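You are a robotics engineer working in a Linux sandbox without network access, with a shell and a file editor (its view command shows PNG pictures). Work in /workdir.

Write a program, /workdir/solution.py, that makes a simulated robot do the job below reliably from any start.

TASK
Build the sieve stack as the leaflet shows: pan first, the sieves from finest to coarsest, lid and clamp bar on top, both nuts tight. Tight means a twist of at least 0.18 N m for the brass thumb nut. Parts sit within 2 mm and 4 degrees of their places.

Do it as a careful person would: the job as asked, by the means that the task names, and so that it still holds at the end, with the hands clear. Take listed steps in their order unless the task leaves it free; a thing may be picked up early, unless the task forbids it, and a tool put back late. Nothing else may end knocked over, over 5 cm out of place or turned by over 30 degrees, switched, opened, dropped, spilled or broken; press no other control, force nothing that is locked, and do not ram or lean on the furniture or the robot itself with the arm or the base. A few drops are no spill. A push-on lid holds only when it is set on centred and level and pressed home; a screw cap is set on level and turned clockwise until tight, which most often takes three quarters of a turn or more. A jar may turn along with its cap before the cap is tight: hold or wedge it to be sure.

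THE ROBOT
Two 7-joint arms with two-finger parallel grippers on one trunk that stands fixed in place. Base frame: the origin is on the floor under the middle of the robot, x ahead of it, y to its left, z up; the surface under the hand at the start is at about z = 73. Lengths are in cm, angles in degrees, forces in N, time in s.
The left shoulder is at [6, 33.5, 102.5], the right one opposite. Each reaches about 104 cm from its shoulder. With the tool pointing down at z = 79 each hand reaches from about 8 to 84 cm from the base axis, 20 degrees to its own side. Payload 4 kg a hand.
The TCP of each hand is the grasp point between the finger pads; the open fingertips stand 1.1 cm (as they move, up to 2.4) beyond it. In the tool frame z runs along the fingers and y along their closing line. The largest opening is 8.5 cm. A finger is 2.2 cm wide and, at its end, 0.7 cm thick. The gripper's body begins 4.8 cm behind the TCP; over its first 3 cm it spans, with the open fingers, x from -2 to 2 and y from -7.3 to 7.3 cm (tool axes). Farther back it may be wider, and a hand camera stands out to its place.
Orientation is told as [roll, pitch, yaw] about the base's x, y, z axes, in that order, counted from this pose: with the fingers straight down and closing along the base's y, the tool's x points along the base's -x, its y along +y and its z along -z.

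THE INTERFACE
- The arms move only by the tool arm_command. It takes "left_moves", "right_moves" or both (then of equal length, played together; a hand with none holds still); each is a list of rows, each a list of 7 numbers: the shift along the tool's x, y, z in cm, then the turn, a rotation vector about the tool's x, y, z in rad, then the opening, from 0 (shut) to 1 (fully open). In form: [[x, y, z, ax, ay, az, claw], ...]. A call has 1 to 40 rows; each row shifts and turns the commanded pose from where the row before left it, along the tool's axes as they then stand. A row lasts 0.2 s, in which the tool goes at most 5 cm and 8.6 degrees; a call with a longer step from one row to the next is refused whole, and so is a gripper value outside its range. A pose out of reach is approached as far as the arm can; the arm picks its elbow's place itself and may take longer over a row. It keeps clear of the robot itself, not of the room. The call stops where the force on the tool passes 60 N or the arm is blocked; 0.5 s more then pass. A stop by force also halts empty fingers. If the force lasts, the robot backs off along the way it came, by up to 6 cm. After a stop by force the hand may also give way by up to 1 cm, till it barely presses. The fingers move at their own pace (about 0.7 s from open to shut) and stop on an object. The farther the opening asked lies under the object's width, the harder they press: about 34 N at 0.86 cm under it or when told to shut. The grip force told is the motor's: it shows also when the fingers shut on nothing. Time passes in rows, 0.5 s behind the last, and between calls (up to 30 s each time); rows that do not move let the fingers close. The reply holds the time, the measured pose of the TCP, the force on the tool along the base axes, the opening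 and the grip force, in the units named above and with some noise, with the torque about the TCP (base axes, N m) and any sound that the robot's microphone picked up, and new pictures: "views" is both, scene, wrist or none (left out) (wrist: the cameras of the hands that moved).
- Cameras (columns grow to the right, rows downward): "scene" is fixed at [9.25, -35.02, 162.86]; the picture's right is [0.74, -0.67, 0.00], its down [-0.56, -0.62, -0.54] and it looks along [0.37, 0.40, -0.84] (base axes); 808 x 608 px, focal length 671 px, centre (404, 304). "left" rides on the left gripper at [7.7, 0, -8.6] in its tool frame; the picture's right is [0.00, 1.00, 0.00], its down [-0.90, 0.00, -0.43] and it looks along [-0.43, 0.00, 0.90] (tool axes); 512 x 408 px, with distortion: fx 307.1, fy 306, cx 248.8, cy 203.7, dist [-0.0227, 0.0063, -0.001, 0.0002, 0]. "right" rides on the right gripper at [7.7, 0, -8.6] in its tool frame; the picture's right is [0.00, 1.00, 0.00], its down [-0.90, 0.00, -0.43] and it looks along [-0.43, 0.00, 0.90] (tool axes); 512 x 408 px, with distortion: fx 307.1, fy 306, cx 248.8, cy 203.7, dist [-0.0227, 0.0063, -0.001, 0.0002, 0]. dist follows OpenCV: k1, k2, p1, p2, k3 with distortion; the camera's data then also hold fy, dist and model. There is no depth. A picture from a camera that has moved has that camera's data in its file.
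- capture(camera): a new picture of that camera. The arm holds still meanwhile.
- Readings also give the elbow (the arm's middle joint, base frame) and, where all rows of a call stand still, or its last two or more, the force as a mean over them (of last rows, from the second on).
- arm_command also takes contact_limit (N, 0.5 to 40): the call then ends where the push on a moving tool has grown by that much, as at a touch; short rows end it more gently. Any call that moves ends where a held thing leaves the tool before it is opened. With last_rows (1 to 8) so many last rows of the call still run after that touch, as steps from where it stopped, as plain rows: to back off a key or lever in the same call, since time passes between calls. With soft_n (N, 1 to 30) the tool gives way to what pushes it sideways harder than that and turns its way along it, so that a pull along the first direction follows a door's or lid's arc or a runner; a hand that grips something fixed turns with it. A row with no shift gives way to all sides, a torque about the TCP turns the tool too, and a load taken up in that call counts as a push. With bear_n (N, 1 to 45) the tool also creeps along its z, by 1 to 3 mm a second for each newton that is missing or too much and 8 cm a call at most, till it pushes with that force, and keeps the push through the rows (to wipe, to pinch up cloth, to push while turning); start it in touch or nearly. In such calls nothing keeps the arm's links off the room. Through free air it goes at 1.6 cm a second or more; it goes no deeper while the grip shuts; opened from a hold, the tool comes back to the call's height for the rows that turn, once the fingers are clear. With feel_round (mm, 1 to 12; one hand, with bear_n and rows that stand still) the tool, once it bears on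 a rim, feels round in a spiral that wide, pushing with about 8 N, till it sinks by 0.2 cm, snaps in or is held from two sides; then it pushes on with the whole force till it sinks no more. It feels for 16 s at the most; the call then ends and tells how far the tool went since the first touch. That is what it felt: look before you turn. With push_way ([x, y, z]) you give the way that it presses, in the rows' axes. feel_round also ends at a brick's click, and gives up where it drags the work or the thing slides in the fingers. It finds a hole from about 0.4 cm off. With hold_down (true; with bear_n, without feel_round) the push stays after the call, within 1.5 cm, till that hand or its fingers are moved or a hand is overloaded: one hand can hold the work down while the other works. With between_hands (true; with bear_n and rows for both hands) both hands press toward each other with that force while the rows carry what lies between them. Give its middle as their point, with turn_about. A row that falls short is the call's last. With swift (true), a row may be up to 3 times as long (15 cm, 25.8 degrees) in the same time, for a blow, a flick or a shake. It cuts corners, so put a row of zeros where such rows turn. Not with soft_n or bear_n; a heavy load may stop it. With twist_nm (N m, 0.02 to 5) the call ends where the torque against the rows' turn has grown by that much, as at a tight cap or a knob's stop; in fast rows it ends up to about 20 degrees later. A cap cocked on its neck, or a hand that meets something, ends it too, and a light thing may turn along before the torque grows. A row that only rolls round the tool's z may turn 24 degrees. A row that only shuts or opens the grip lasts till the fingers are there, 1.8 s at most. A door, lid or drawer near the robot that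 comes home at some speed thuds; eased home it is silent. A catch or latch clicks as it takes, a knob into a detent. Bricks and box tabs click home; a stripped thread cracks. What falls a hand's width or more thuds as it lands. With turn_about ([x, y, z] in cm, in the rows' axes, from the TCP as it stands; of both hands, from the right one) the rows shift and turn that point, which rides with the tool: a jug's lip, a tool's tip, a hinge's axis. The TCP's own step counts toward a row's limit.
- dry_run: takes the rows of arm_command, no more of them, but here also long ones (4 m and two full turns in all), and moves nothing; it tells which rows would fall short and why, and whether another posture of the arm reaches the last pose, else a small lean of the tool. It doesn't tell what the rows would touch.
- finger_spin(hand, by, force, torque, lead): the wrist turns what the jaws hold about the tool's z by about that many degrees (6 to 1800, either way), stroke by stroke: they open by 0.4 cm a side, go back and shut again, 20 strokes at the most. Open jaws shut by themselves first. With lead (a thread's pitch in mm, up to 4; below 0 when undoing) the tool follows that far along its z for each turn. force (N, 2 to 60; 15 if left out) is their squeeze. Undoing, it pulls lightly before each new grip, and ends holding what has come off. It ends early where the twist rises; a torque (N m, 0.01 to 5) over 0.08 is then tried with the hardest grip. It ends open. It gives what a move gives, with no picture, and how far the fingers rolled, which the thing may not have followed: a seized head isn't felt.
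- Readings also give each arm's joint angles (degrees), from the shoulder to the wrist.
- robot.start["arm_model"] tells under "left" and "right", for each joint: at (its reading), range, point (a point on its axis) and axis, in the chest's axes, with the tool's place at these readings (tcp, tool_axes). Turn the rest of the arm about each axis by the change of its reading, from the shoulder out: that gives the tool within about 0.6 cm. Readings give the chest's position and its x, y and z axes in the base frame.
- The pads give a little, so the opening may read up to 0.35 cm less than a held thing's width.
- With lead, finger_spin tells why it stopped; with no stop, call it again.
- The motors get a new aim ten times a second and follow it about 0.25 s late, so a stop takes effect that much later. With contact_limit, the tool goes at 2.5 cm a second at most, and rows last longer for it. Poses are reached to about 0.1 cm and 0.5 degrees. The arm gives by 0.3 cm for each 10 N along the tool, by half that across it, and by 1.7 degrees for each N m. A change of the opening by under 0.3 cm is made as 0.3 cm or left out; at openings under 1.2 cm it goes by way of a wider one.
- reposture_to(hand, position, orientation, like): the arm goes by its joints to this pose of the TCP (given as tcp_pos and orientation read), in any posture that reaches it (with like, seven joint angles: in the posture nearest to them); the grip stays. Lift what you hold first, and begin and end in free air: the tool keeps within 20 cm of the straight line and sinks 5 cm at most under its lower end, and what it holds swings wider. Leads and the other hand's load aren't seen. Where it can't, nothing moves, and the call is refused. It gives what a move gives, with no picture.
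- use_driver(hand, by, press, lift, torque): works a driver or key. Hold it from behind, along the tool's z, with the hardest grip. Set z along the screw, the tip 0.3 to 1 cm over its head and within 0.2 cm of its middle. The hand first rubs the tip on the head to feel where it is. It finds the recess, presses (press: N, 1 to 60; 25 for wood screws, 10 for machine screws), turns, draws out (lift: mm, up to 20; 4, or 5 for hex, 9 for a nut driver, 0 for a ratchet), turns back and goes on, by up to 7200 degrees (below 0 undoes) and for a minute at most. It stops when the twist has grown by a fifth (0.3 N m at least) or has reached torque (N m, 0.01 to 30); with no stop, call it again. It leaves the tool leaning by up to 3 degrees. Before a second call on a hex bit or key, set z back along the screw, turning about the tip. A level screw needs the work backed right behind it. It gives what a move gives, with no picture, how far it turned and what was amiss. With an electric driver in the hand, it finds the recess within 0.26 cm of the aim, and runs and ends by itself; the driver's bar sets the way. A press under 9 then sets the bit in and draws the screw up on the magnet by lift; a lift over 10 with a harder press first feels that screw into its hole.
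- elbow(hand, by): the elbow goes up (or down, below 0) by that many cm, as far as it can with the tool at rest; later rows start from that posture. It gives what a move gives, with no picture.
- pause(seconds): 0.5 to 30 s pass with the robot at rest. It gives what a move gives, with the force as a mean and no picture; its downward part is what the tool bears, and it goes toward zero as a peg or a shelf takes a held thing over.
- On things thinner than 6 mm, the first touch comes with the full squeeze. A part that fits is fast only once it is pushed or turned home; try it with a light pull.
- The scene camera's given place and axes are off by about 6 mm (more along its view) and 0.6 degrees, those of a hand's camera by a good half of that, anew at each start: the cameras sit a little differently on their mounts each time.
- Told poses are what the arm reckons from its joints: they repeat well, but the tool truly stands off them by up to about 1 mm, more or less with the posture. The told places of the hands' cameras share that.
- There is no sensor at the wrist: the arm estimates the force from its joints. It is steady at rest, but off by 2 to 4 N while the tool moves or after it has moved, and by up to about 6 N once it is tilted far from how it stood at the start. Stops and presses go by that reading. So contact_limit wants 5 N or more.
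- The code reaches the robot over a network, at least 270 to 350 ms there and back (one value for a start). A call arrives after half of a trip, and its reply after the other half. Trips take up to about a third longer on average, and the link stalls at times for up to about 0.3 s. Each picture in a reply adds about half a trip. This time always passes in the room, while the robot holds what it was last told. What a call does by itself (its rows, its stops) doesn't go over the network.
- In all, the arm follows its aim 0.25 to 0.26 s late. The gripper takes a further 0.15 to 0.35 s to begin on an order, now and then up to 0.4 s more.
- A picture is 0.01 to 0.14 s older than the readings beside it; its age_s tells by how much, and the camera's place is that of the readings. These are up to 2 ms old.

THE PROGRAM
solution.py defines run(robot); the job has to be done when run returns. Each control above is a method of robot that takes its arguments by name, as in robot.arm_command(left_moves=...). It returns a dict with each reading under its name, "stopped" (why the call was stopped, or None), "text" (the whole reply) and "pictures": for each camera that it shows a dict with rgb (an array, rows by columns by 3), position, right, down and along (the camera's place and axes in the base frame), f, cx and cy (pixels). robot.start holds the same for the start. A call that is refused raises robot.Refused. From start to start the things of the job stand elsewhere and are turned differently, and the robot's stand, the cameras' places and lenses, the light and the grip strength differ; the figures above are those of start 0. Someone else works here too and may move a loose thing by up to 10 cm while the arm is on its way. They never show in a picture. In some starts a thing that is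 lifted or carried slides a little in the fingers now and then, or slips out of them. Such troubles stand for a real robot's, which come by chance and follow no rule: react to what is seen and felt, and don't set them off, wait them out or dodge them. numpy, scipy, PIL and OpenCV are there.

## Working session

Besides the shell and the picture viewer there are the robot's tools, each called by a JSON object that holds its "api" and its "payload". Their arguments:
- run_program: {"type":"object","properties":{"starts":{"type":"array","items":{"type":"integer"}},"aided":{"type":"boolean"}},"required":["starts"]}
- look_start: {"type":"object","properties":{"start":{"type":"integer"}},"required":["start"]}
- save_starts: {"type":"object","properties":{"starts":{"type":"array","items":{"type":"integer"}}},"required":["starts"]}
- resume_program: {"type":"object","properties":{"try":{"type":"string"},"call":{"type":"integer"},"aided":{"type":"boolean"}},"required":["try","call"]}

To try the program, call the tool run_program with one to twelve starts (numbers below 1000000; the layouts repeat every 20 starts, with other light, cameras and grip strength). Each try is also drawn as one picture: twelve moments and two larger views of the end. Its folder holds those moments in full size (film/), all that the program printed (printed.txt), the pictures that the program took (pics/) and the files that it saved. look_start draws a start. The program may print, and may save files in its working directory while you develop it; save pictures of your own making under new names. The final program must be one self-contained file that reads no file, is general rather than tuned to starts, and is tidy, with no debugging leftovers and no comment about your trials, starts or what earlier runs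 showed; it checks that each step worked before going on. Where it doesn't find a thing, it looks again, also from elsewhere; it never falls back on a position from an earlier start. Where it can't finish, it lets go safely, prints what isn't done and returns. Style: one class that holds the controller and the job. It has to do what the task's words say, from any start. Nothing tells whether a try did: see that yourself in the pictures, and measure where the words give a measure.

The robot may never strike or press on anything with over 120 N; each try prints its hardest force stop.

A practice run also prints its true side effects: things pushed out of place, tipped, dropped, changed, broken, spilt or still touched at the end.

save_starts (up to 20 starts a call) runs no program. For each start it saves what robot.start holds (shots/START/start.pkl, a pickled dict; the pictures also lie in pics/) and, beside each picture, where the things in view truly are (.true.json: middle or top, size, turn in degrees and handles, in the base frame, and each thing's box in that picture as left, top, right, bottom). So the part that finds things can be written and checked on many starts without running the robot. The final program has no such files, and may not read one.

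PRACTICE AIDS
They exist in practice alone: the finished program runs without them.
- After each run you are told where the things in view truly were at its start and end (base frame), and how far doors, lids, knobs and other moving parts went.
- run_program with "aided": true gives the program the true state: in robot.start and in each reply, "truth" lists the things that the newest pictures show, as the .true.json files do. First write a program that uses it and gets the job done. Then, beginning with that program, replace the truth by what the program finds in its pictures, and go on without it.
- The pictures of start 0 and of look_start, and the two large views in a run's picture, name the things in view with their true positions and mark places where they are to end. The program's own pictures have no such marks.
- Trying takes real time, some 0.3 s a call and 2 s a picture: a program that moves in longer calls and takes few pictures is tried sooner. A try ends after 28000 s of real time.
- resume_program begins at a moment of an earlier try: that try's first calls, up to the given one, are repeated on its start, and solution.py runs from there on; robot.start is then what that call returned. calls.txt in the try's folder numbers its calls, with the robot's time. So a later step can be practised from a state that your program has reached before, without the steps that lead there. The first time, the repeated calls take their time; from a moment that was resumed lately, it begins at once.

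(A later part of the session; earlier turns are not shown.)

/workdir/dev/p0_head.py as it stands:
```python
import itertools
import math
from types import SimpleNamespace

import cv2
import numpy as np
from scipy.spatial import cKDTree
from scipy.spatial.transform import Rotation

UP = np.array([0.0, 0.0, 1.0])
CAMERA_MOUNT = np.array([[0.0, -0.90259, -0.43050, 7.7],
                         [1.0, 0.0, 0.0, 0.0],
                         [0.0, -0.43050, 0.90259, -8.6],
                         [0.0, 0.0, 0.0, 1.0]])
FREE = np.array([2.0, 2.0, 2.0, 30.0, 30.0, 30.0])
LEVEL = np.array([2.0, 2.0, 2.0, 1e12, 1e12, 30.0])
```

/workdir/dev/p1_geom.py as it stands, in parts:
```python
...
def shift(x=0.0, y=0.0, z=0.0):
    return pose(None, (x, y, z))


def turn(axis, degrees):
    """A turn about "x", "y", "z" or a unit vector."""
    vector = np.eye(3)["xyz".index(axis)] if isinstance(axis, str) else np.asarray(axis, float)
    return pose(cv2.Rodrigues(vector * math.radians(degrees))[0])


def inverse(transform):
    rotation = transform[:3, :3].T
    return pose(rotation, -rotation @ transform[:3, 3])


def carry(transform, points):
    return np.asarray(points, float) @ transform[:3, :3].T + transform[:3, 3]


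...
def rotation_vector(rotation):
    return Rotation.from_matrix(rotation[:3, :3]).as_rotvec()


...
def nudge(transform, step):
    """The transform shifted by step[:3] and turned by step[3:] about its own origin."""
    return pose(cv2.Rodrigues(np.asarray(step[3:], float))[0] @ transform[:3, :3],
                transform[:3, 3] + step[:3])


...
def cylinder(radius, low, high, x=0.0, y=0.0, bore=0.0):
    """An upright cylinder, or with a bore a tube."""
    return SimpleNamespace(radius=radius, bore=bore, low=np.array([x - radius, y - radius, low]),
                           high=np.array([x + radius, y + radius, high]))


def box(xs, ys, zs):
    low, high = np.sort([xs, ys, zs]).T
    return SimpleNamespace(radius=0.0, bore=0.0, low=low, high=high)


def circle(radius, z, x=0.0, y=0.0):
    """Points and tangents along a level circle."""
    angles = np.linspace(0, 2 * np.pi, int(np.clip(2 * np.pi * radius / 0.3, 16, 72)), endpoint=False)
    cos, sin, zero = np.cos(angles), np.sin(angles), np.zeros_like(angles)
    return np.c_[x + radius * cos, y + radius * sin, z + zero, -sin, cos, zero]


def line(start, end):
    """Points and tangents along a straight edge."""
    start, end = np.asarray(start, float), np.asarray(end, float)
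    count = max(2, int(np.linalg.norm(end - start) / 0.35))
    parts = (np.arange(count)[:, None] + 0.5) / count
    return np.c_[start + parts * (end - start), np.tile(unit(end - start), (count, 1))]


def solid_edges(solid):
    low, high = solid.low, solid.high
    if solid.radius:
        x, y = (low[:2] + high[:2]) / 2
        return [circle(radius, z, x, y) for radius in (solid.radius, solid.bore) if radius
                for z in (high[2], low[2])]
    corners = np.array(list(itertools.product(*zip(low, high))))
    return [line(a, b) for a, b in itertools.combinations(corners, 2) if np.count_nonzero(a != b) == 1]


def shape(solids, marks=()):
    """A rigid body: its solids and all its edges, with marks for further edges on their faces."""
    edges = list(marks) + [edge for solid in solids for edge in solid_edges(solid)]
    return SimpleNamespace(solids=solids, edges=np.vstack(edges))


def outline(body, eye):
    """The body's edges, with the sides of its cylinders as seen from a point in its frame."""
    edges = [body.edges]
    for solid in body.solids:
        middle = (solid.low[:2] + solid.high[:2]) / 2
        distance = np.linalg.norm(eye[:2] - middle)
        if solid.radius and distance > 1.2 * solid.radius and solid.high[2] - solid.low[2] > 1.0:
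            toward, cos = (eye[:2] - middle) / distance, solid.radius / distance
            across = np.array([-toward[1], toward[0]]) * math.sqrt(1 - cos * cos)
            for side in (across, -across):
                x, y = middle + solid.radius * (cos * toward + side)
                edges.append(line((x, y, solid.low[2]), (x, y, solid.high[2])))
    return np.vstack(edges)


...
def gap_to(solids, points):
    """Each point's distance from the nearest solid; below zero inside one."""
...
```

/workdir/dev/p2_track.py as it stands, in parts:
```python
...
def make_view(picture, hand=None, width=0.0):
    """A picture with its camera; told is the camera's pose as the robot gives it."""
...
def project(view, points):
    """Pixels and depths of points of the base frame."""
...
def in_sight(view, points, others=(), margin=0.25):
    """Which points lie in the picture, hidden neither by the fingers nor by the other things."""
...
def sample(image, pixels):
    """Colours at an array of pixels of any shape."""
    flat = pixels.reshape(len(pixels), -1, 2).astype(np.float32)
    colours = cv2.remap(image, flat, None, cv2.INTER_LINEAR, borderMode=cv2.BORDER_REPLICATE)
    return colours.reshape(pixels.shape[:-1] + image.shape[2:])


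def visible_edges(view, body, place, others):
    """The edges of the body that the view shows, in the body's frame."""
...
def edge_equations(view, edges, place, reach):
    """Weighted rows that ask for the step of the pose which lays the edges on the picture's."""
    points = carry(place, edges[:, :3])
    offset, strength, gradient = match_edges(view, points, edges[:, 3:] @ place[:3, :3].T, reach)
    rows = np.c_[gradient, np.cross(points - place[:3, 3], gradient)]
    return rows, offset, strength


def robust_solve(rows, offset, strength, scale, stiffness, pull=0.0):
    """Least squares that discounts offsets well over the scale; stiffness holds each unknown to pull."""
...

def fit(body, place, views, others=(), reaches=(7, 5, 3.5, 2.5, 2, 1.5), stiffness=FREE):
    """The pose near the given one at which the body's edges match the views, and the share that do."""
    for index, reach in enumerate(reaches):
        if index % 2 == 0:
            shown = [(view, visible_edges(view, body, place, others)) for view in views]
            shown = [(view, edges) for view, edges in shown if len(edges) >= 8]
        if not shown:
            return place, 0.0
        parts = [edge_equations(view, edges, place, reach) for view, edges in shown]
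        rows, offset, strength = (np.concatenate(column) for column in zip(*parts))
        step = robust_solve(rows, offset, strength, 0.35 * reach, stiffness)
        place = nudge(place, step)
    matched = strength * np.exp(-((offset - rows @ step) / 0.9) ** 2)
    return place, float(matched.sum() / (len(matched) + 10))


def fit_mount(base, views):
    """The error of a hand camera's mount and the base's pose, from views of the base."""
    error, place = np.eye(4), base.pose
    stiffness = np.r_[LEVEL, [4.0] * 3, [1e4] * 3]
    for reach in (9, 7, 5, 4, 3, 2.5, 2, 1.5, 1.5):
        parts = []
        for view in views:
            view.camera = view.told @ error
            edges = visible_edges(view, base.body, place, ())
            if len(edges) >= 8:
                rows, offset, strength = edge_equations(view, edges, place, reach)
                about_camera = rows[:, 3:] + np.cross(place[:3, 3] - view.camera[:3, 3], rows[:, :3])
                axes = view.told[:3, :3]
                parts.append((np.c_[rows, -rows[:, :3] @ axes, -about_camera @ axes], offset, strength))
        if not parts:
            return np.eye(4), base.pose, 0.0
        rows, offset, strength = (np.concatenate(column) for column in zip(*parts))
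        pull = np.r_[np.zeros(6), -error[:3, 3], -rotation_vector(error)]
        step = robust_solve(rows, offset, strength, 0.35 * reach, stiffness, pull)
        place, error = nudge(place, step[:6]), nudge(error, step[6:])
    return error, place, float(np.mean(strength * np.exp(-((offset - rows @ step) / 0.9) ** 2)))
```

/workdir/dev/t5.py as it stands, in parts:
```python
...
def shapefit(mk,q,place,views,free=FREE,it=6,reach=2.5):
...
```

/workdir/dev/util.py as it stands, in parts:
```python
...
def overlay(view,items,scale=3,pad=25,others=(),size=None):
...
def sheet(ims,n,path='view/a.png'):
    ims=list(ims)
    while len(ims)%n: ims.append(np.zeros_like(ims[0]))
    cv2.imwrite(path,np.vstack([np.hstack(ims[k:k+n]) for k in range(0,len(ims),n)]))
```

```bash
cd /workdir && cat > /tmp/a.py <<'E'
import sys; sys.path.insert(0,'dev')
from util import *
from t5 import shapefit
err=pickle.load(open('dev/err8.pkl','rb'))
def V(s):
    h=list(s['pictures'])[0]; v=make_view(s['pictures'][h],h,s.get(h+'_width',8.5)); v.camera=v.told@err[h]; return v
log=pickle.load(open('runs/002_start8/log.pkl','rb')); l6=pickle.load(open('runs/006_start8/log.pkl','rb'))
def nut(q):
    b=shape([cylinder(q[0],0,.3),cylinder(1.1,.3,.65),cylinder(q[0],.65,2.)])
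    b.edges=np.vstack([circle(q[1],q[2]),circle(q[3],2.),circle(1.5,q[4]),circle(q[5],0.),circle(q[5],q[6])]); return b
ims=[]
for vs,p in (([V(log[i][1]) for i in(1,2,3)]+[V(l6[i][1]) for i in (23,24)],shift(63.3,-31.6,74)),([V(log[i][1]) for i in(14,15,16)]+[V(l6[i][1]) for i in (0,1)],shift(66.8,37.9,74))):
    q=[1.5,1.5,2.,.39,.65,1.5,.3]
    p,s=fit(nut(q),p,vs,stiffness=LEVEL); print(p[:3,3],s)
    q,p=shapefit(nut,q,p,vs,LEVEL); print(q,p[:3,3],fit(nut(q),p,vs)[1])
    ims+=[overlay(v,[(nut(q),p)],scale=6,size=(310,310)) for v in vs]
def lid(q):
    b=shape([cylinder(3.6,0,.7),cylinder(3.95,.7,1.),cylinder(q[3],1.,2.4)])
    b.edges=np.vstack([circle(q[0],1.),circle(q[1],q[2]),circle(q[3],1.),circle(q[4],q[5])]); return b
vs=[V(log[i][1]) for i in(7,8,9)]; q=[3.95,3.95,.7,1.38,1.38,2.4]
p,s=fit(lid(q),shift(61.9,-16.8,74),vs,stiffness=LEVEL); print(p[:3,3],s)
q,p=shapefit(lid,q,p,vs,LEVEL); print(q,p[:3,3],fit(lid(q),p,vs)[1]); ims+=[overlay(v,[(lid(q),p)],scale=4,size=(310,310)) for v in vs]
for i in (2,25):
    v=V(l6[i][1]); q=[1.5,1.5,2.,.39,.65,1.5,.3]; p,s=fit(nut(q),v.tool@shift(0,0,2.8)@turn('x',180),[v]); g=inverse(v.tool)@p; print(g[:3,3],np.degrees(g[:2,2]),s); ims.append(overlay(v,[(nut(q),p)],scale=5,size=(310,310)))
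sheet(ims,5)
E
python3 /tmp/a.py
```

```text
[ 63.504 -31.599  73.946] 0.4833970710890867
[1.533 1.493 1.903 0.397 0.674 1.504 0.314] [ 63.506 -31.587  73.996] 0.631460791442593
[66.814 38.018 73.976] 0.5304571138262643
[1.533 1.533 1.894 0.396 0.674 1.513 0.314] [66.819 38.024 73.994] 0.6076068380440641
[ 61.995 -16.806  74.022] 0.5956416132747839
[3.887 3.925 0.974 1.369 1.374 2.252] [ 61.981 -16.798  74.163] 0.7518185618711216
[-0.109 -0.017  2.87 ] [-2.378 -0.34 ] 0.5889187212838507
[0.029 0.006 3.019] [-4.119  0.04 ] 0.5490959033489531
```

View /workdir/view/a.png

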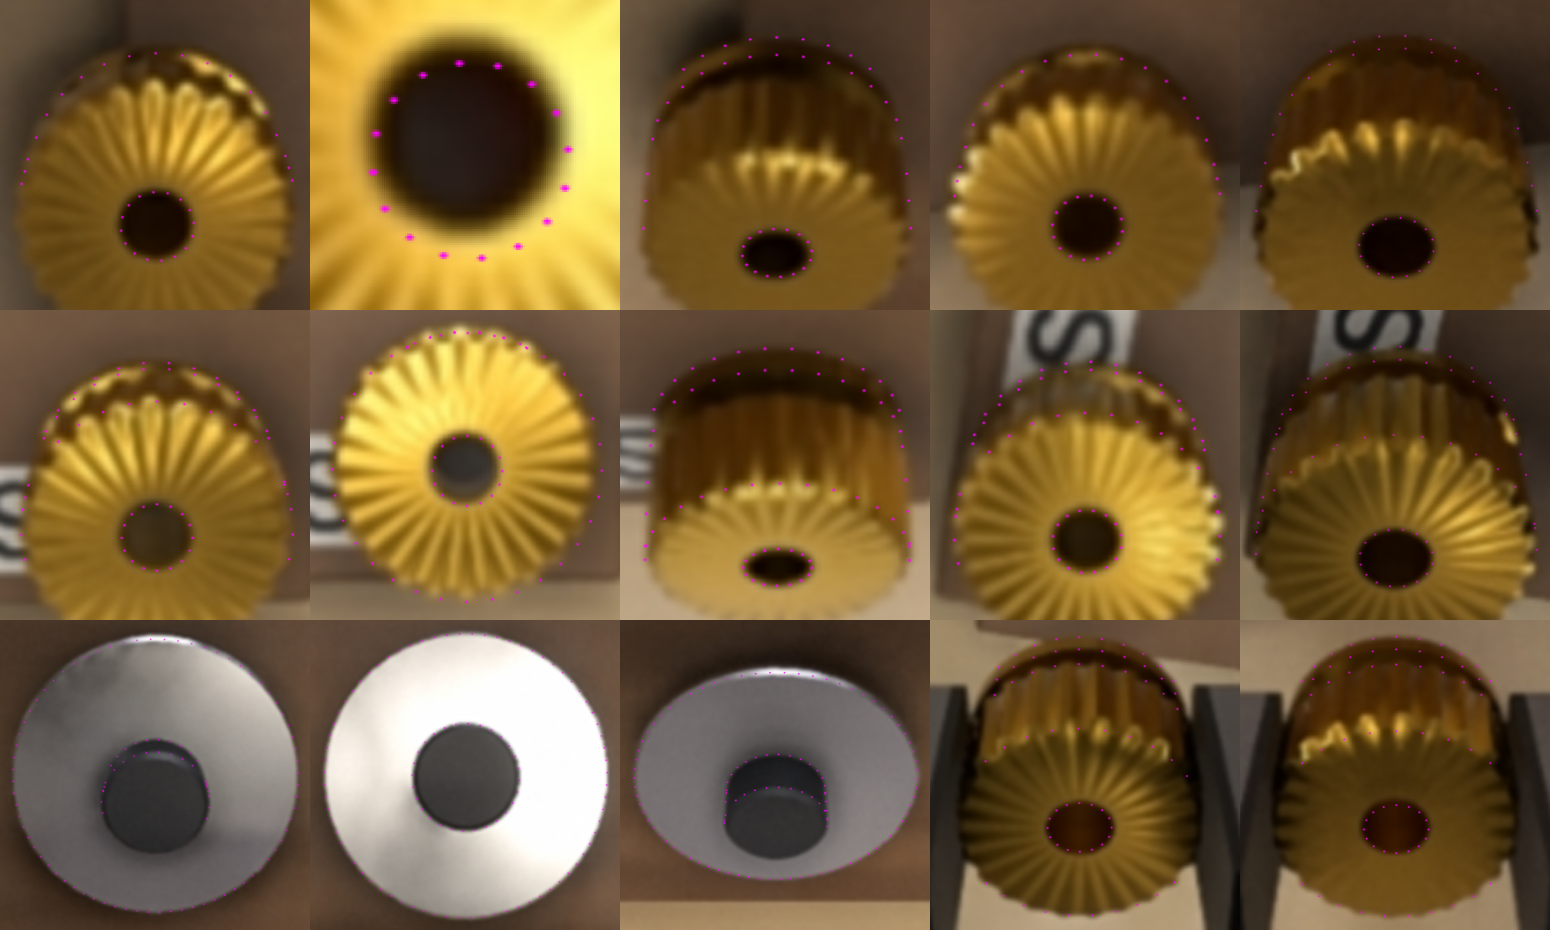

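```bash
cd /workdir && python3 - <<'E'
s=open('dev/p1_geom.py').read()
old=s[s.index('def solid_edges(solid):'):s.index('def outline(body, eye):')]
new='''def rims(*profile, y=0.0):
    """Circles round an upright axis, each given as (radius, height)."""
    return [circle(radius, z, 0.0, y) for radius, z in profile]


def box_edges(solid, low_too=True):
    corners = np.array(list(itertools.product(*zip(solid.low, solid.high))))
    return [line(a, b) for a, b in itertools.combinations(corners, 2)
            if np.count_nonzero(a != b) == 1 and (low_too or min(a[2], b[2]) > solid.low[2])]


def skin(solids, spacing=1.4):
    """Points spread over the surfaces of the solids."""
    clouds = []
    for solid in solids:
        steps = [np.linspace(low, high, math.ceil((high - low) / spacing) + 1)
                 for low, high in zip(solid.low, solid.high)]
        if solid.radius:
            x, y = (solid.low[:2] + solid.high[:2]) / 2
            clouds += [circle(solid.radius, z, x, y)[::3, :3] for z in steps[2]]
        else:
            grid = np.array(list(itertools.product(*steps)))
            clouds.append(grid[((grid == solid.low) | (grid == solid.high)).any(1)])
    return np.vstack(clouds)


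def shape(solids, edges=(np.zeros((0, 6)),)):
    """A rigid body: its solids, the edges that pictures show of it, and its bounds."""
    return SimpleNamespace(solids=solids, edges=np.vstack(edges),
                           low=np.min([solid.low for solid in solids], axis=0),
                           high=np.max([solid.high for solid in solids], axis=0))


'''
s=s.replace(old,new)
open('dev/p1_geom.py','w').write(s)

s=open('dev/p2_track.py').read()
old=s[s.index('def fit(body'):s.index('def fit_mount')]
new='''def fit(body, place, views, others=(), reaches=FINE, stiffness=FREE, prior=None):
    """The pose near the given one at which the body's edges match the views, and the share that do.
    The stiffness holds the pose to the prior, along the prior's axes; without one it only damps."""
    for index, reach in enumerate(reaches):
        if index % 2 == 0:
            shown = [(view, visible_edges(view, body, place, others)) for view in views]
            shown = [(view, edges) for view, edges in shown if len(edges) >= 8]
        if not shown:
            return place, 0.0
        parts = [edge_equations(view, edges, place, reach) for view, edges in shown]
        rows, offset, strength = (np.concatenate(column) for column in zip(*parts))
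        anchor = place if prior is None else prior
        axes = np.kron(np.eye(2), anchor[:3, :3])
        pull = np.r_[anchor[:3, 3] - place[:3, 3], rotation_vector(anchor[:3, :3] @ place[:3, :3].T)]
        step = axes @ robust_solve(rows @ axes, offset, strength, 0.35 * reach, stiffness, pull @ axes)
        place = nudge(place, step)
    matched = strength * np.exp(-((offset - rows @ step) / 0.9) ** 2)
    return place, float(matched.sum() / (len(matched) + 10))


'''
s=s.replace(old,new)
open('dev/p2_track.py','w').write(s)
s=open('dev/p0_head.py').read()
s=s.replace('LEVEL = np.array([2.0, 2.0, 2.0, 1e12, 1e12, 30.0])\n','''LEVEL = np.array([2.0, 2.0, 2.0, 1e12, 1e12, 30.0])
RESTING = np.array([2.0, 2.0, 1e12, 1e12, 1e12, 30.0])
COARSE, FINE = (9, 7, 5, 3.5), (5, 3.5, 2.5, 2, 1.5, 1.5)
TABLE_Z = 73.0
''')
open('dev/p0_head.py','w').write(s)
E
cat > dev/p3_parts.py <<'E'
# ---------------------------------------------------------------- the things of the job

POST_Y, STUD_TOP = 6.4, 19.8
PLATE = box((-5.5, 5.5), (-8.5, 8.5), (0.0, 2.2))
BEAM = box((-1.3, 1.3), (-7.98, 7.98), (0.0, 1.17))
PLANK = box((-12.0, 12.0), (-36.0, 36.0), (-1.0, 0.0))

BASE = shape([PLATE] + [cylinder(radius, low, high, y=y) for y in (-POST_Y, POST_Y)
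                        for radius, low, high in ((0.645, 2.2, 17.5), (0.39, 17.5, 19.7), (0.3, 19.7, STUD_TOP))],
             box_edges(PLATE, low_too=False) + rims((3.69, 2.2))
             + [rim for y in (-POST_Y, POST_Y) for rim in rims((0.645, 2.2), (0.645, 17.5), (0.3, STUD_TOP), y=y)])
BOARD = shape([PLANK], box_edges(PLANK, low_too=False))
TABLE = shape([box((-200.0, 200.0), (-200.0, 200.0), (-30.0, 0.0))])
LEAFLET = shape([box((-0.3, 6.0), (-21.5, 21.5), (0.0, 30.0))])
RING = shape([cylinder(3.6, 0.0, 0.77), cylinder(3.96, 0.77, 3.4, bore=3.7), cylinder(3.7, 0.77, 0.96)],
             rims((3.96, 3.4), (3.7, 3.4), (3.96, 0.77), (3.7, 0.96), (3.6, 0.0)))
LID = shape([cylinder(3.6, 0.0, 0.77), cylinder(3.93, 0.77, 1.1), cylinder(1.375, 1.1, 2.38)],
            rims((3.93, 1.1), (1.375, 1.1), (1.375, 2.38), (3.6, 0.0)))
BAR = shape([BEAM], box_edges(BEAM) + [rim for y in (-POST_Y, POST_Y) for rim in rims((0.42, 1.17), (0.42, 0.0), y=y)])
NUT = shape([cylinder(1.5, 0.0, 0.31), cylinder(1.1, 0.31, 0.67), cylinder(1.5, 0.67, 1.9), cylinder(1.2, 1.9, 2.0)],
            rims((1.5, 0.0), (1.5, 0.31), (1.5, 0.67), (1.5, 1.9), (0.39, 2.0), (0.39, 0.0)))

# Log ratios red/green and blue/green, counted from those of the wooden table.
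COLOURS = {"wood": (0.02, 0.0), "grey": (-0.17, 0.25), "blue": (-0.67, 0.79), "green": (-0.82, -0.27),
           "red": (1.0, 0.1), "gold": (0.07, -0.75)}
GRID = 0.4
GRID_X, GRID_Y = np.meshgrid(np.arange(14.0, 100.0, GRID), np.arange(-70.0, 70.0, GRID), indexing="ij")


def thing(name, body, colour="grey", place=None):
    return SimpleNamespace(name=name, body=body, colour=colour, pose=place, views=[], done=False)


def middle(body, place):
    return carry(place, (body.low + body.high) / 2)


def lowest(body, place):
    return carry(place, body.edges[:, :3])[:, 2].min()


# ---------------------------------------------------------------- finding them

def log_ratios(colours):
    logs = np.log(colours + 6.0)
    return logs[..., [0, 2]] - logs[..., 1:2]


def colour_share(view, points, colour):
    """For each point, from 0 to 1, how surely the view shows that colour there."""
    ratios = log_ratios(sample(view.image, project(view, points)[0][None])[0]) - view.wood
    distances = {name: np.linalg.norm(ratios - centre, axis=1) for name, centre in COLOURS.items()}
    own = distances.pop(colour)
    return np.clip(0.5 + (np.min(list(distances.values()), axis=0) - own) / 0.15, 0.0, 1.0)


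def seen_cells(view, height, others=()):
    """The cells of the plan that the view shows at a height, and their points."""
    points = np.stack([GRID_X, GRID_Y, np.full_like(GRID_X, height)], -1).reshape(-1, 3)
    cells = np.flatnonzero(in_sight(view, points, others))
    cells = cells[::len(cells) // 32000 + 1]
    return cells, points[cells]


def wood_colour(views):
    """The colour that most of the table has in these views."""
    colours = []
    for view in views:
        points = seen_cells(view, TABLE_Z)[1]
        if len(points):
            colours.append(sample(view.image, project(view, points)[0][None])[0])
    ratios = log_ratios(np.vstack(colours))
    return np.median(ratios[ratios[:, 1] <= np.percentile(ratios[:, 1], 75)], axis=0)


def colour_plan(views, colour, height, others=()):
    """The table from above: how much of a colour the views show in each cell, and how well they see it."""
    total, weight = np.zeros(GRID_X.size), np.zeros(GRID_X.size)
    for view in views:
        cells, points = seen_cells(view, height, others)
        if len(cells):
            rays = view.camera[:3, 3] - points
            steepness = (rays[:, 2] / np.linalg.norm(rays, axis=1)) ** 4
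            total[cells] += steepness * colour_share(view, points, colour)
            weight[cells] += steepness
    return (total / np.maximum(weight, 1e-9)).reshape(GRID_X.shape), (weight > 0).reshape(GRID_X.shape) * 1.0


def stencil(body, yaw):
    """The body's outline from above and a band round it, as masks on the plan's grid."""
    count = int((np.abs([body.low[:2], body.high[:2]]).max() + 5.0) / GRID)
    x, y = np.meshgrid(*[np.arange(-count, count + 1) * GRID] * 2, indexing="ij")
    points = carry(turn("z", -yaw), np.stack([x, y, np.full_like(x, 0.9)], -1))
    gap = gap_to(body.solids, points)
    return (gap < 0.1) * 1.0, ((gap > 0.7) & (gap < 2.2)) * 1.0


def outline_peaks(plan, body, yaws, allowed, count):
    """The places and turns at which the body's outline matches the plan best."""
    colour, seen = plan
    best, best_yaw = np.full(colour.shape, -1.0), np.zeros(colour.shape)
    for yaw in yaws:
        means = []
        for mask in stencil(body, yaw):
            cover = cv2.filter2D(seen, -1, mask, borderType=cv2.BORDER_CONSTANT)
            found = cv2.filter2D(colour, -1, mask, borderType=cv2.BORDER_CONSTANT)
            means.append(found / np.maximum(cover, 0.6 * mask.sum()))
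        match = np.where(allowed, means[0] - means[1], -1.0)
        best_yaw[match > best] = yaw
        best = np.maximum(best, match)
    peaks = []
    while len(peaks) < count and best.max() > 0.15:
        cell = np.unravel_index(best.argmax(), best.shape)
        peaks.append((shift(GRID_X[cell], GRID_Y[cell]) @ turn("z", best_yaw[cell]), best[cell]))
        best[np.hypot(GRID_X - GRID_X[cell], GRID_Y - GRID_Y[cell]) < 3.5] = -1.0
    return peaks


def best_fit(body, guesses, views, others=(), stiffness=FREE, keep=3):
    """The best of the fits that begin at the guesses."""
    rough = sorted((fit(body, guess, views, others, COARSE, stiffness) for guess in guesses), key=lambda r: -r[1])
    return max((fit(body, place, views, others, FINE, stiffness) for place, _ in rough[:keep]), key=lambda r: r[1])


def find_base(views):
    """The base's pose, or None where the views do not show it."""
    plan = colour_plan(views, "grey", TABLE_Z + 3.0)
    peaks = outline_peaks(plan, BASE, range(-90, 90, 6), plan[1] > 0, 5)
    guesses = [shift(z=TABLE_Z + 1.0) @ place for place, _ in peaks]
    place, score = best_fit(BASE, guesses, views, stiffness=LEVEL) if guesses else (None, 0.0)
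    return place, score
E
cat > dev/t8.py <<'E'
from util import *
for i in range(20):
    s=pickle.load(open(f'shots/{i}/start.pkl','rb'))
    th=json.load(open(f'shots/{i}/pics/000_scene.true.json'))['things']; b=[t for t in th if 'base' in t['name']][0]['centre']
    o=[]
    for c in('scene','left','right'):
        v=make_view(s['pictures'][c],None if c=='scene' else c,8.5); t=time.time(); v.wood=wood_colour([v])
        p,sc=find_base([v]); o+=[c[0],v.wood.round(2),None if p is None else (p[:3,3]-[b[0],b[1],74]).round(1),round(sc,2)]
    print(i,*o,round(time.time()-t,1))
E
python3 dev/t8.py
```

```text
0 s [ 0.17 -0.29] [-0.2 -0.  -0.4] 0.76 l [ 0.18 -0.31] [-0.1 -0.1  0.1] 0.79 r [ 0.17 -0.32] [ 0.2 -1.  -0.7] 0.44 0.6
1 s [ 0.18 -0.3 ] [0.3 0.7 0. ] 0.63 l [ 0.11 -0.26] [0.2 0.2 0.1] 0.76 r [ 0.15 -0.31] [ 26.4 -12.2   2. ] 0.37 0.7
2 s [ 0.2  -0.31] [-0.2 -0.2 -1. ] 0.65 l [ 0.18 -0.3 ] [-0.  -0.3 -0.3] 0.76 r [ 0.17 -0.31] [-0.3 -0.5 -0.4] 0.63 0.7
3 s [ 0.18 -0.3 ] [-1.3  0.8  0.6] 0.73 l [ 0.19 -0.32] [-0.8 -0.   0. ] 0.74 r [ 0.15 -0.31] [-0.2  0.2  0.1] 0.62 0.7
4 s [ 0.19 -0.27] [ 0.5  1.4 -0. ] 0.79 l [ 0.18 -0.29] [-0.3 -0.2  0.1] 0.69 r [ 0.19 -0.33] [ 0.4 -0.2 -0.3] 0.71 0.7
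5 s [ 0.14 -0.26] [-0.2  0.1  0.5] 0.67 l [ 0.14 -0.26] [-0.6  0.1  0.2] 0.71 r [ 0.16 -0.28] [-2.6 -1.5 -3.9] 0.36 0.7
6 s [ 0.18 -0.33] [ 0.5 -0.2 -0.5] 0.78 l [ 0.12 -0.26] [ 0.2 -0.1 -0.5] 0.77 r [ 0.1  -0.27] [ 2.5 -6.   1.4] 0.25 0.7
7 s [ 0.17 -0.27] [-1.9 -0.8 -0.5] 0.73 l [ 0.18 -0.27] [-0.4 -0.   0.3] 0.78 r [ 0.16 -0.26] [-0.   0.1 -0.4] 0.75 0.7
8 s [ 0.16 -0.25] [-1.4 -0.3 -0.8] 0.66 l [ 0.14 -0.25] [ 0.  -0.1  0. ] 0.75 r [ 0.17 -0.27] [ 0.1 -0.1  0.6] 0.77 0.7
9 s [ 0.18 -0.33] [32.7  3.4  1.7] 0.37 l [ 0.19 -0.31] [-0.2 -0.3  0.2] 0.54 r [ 0.15 -0.27] [-0.2 -0.1  0.3] 0.55 0.7
10 s [ 0.15 -0.25] [0.7 1.7 0.9] 0.76 l [ 0.15 -0.28] [-0.3 -0.2 -0.2] 0.67 r [ 0.14 -0.25] [28.1 -2.7  0.1] 0.35 0.7
11 s [ 0.12 -0.24] [ 0.9 -0.2 -0.3] 0.74 l [ 0.14 -0.21] [-0.2  0.5 -0.2] 0.72 r [ 0.13 -0.24] [-0.4 -0.3 -0.1] 0.69 0.7
12 s [ 0.14 -0.3 ] [-0.8 -1.1  2.6] 0.53 l [ 0.16 -0.3 ] [-0.1 -0.4 -0. ] 0.72 r [ 0.21 -0.33] [-0.4 -0.3  0.9] 0.76 0.7
13 s [ 0.18 -0.29] [-0.1 -0.  -0.2] 0.7 l [ 0.14 -0.25] [-0.5  0.3  0.2] 0.79 r [ 0.13 -0.24] [ 0.2 -0.8 -0.6] 0.38 0.7
14 s [ 0.21 -0.35] [ 0.8 -1.2 -0.4] 0.62 l [ 0.2  -0.33] [-0.1  0.2  0.3] 0.73 r [ 0.15 -0.3 ] [0.1 0.2 0. ] 0.75 0.7
15 s [ 0.14 -0.24] [-0.   0.9  0.2] 0.68 l [ 0.17 -0.28] [ 0.2 -0.2 -0.3] 0.7 r [ 0.25 -0.32] [ 0.3 -0.5 -0.1] 0.71 0.7
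16 s [ 0.11 -0.24] [-0.3 -1.4  0.4] 0.37 l [ 0.14 -0.24] [31.8 10.8  1.3] 0.38 r [ 0.11 -0.25] [ 0.  -0.4  0.3] 0.87 0.7
17 s [ 0.13 -0.27] [-1.4  0.9 -1.3] 0.61 l [ 0.15 -0.28] [ 0.  -0.3  0.1] 0.73 r [ 0.14 -0.25] [ 25.8 -12.7   0.1] 0.38 0.7
18 s [ 0.14 -0.24] [ 0.1  0.1 -0.8] 0.63 l [ 0.19 -0.32] [-0.1 -0.3 -0.3] 0.72 r [ 0.18 -0.3 ] [-0.  -0.3 -0.2] 0.64 0.8
19 s [ 0.16 -0.27] [-1.2  0.1 -0.3] 0.74 l [ 0.17 -0.27] [-0.7 -0.4 -0.5] 0.71 r [ 0.15 -0.25] [30.9  0.4 -2.1] 0.48 0.7
```

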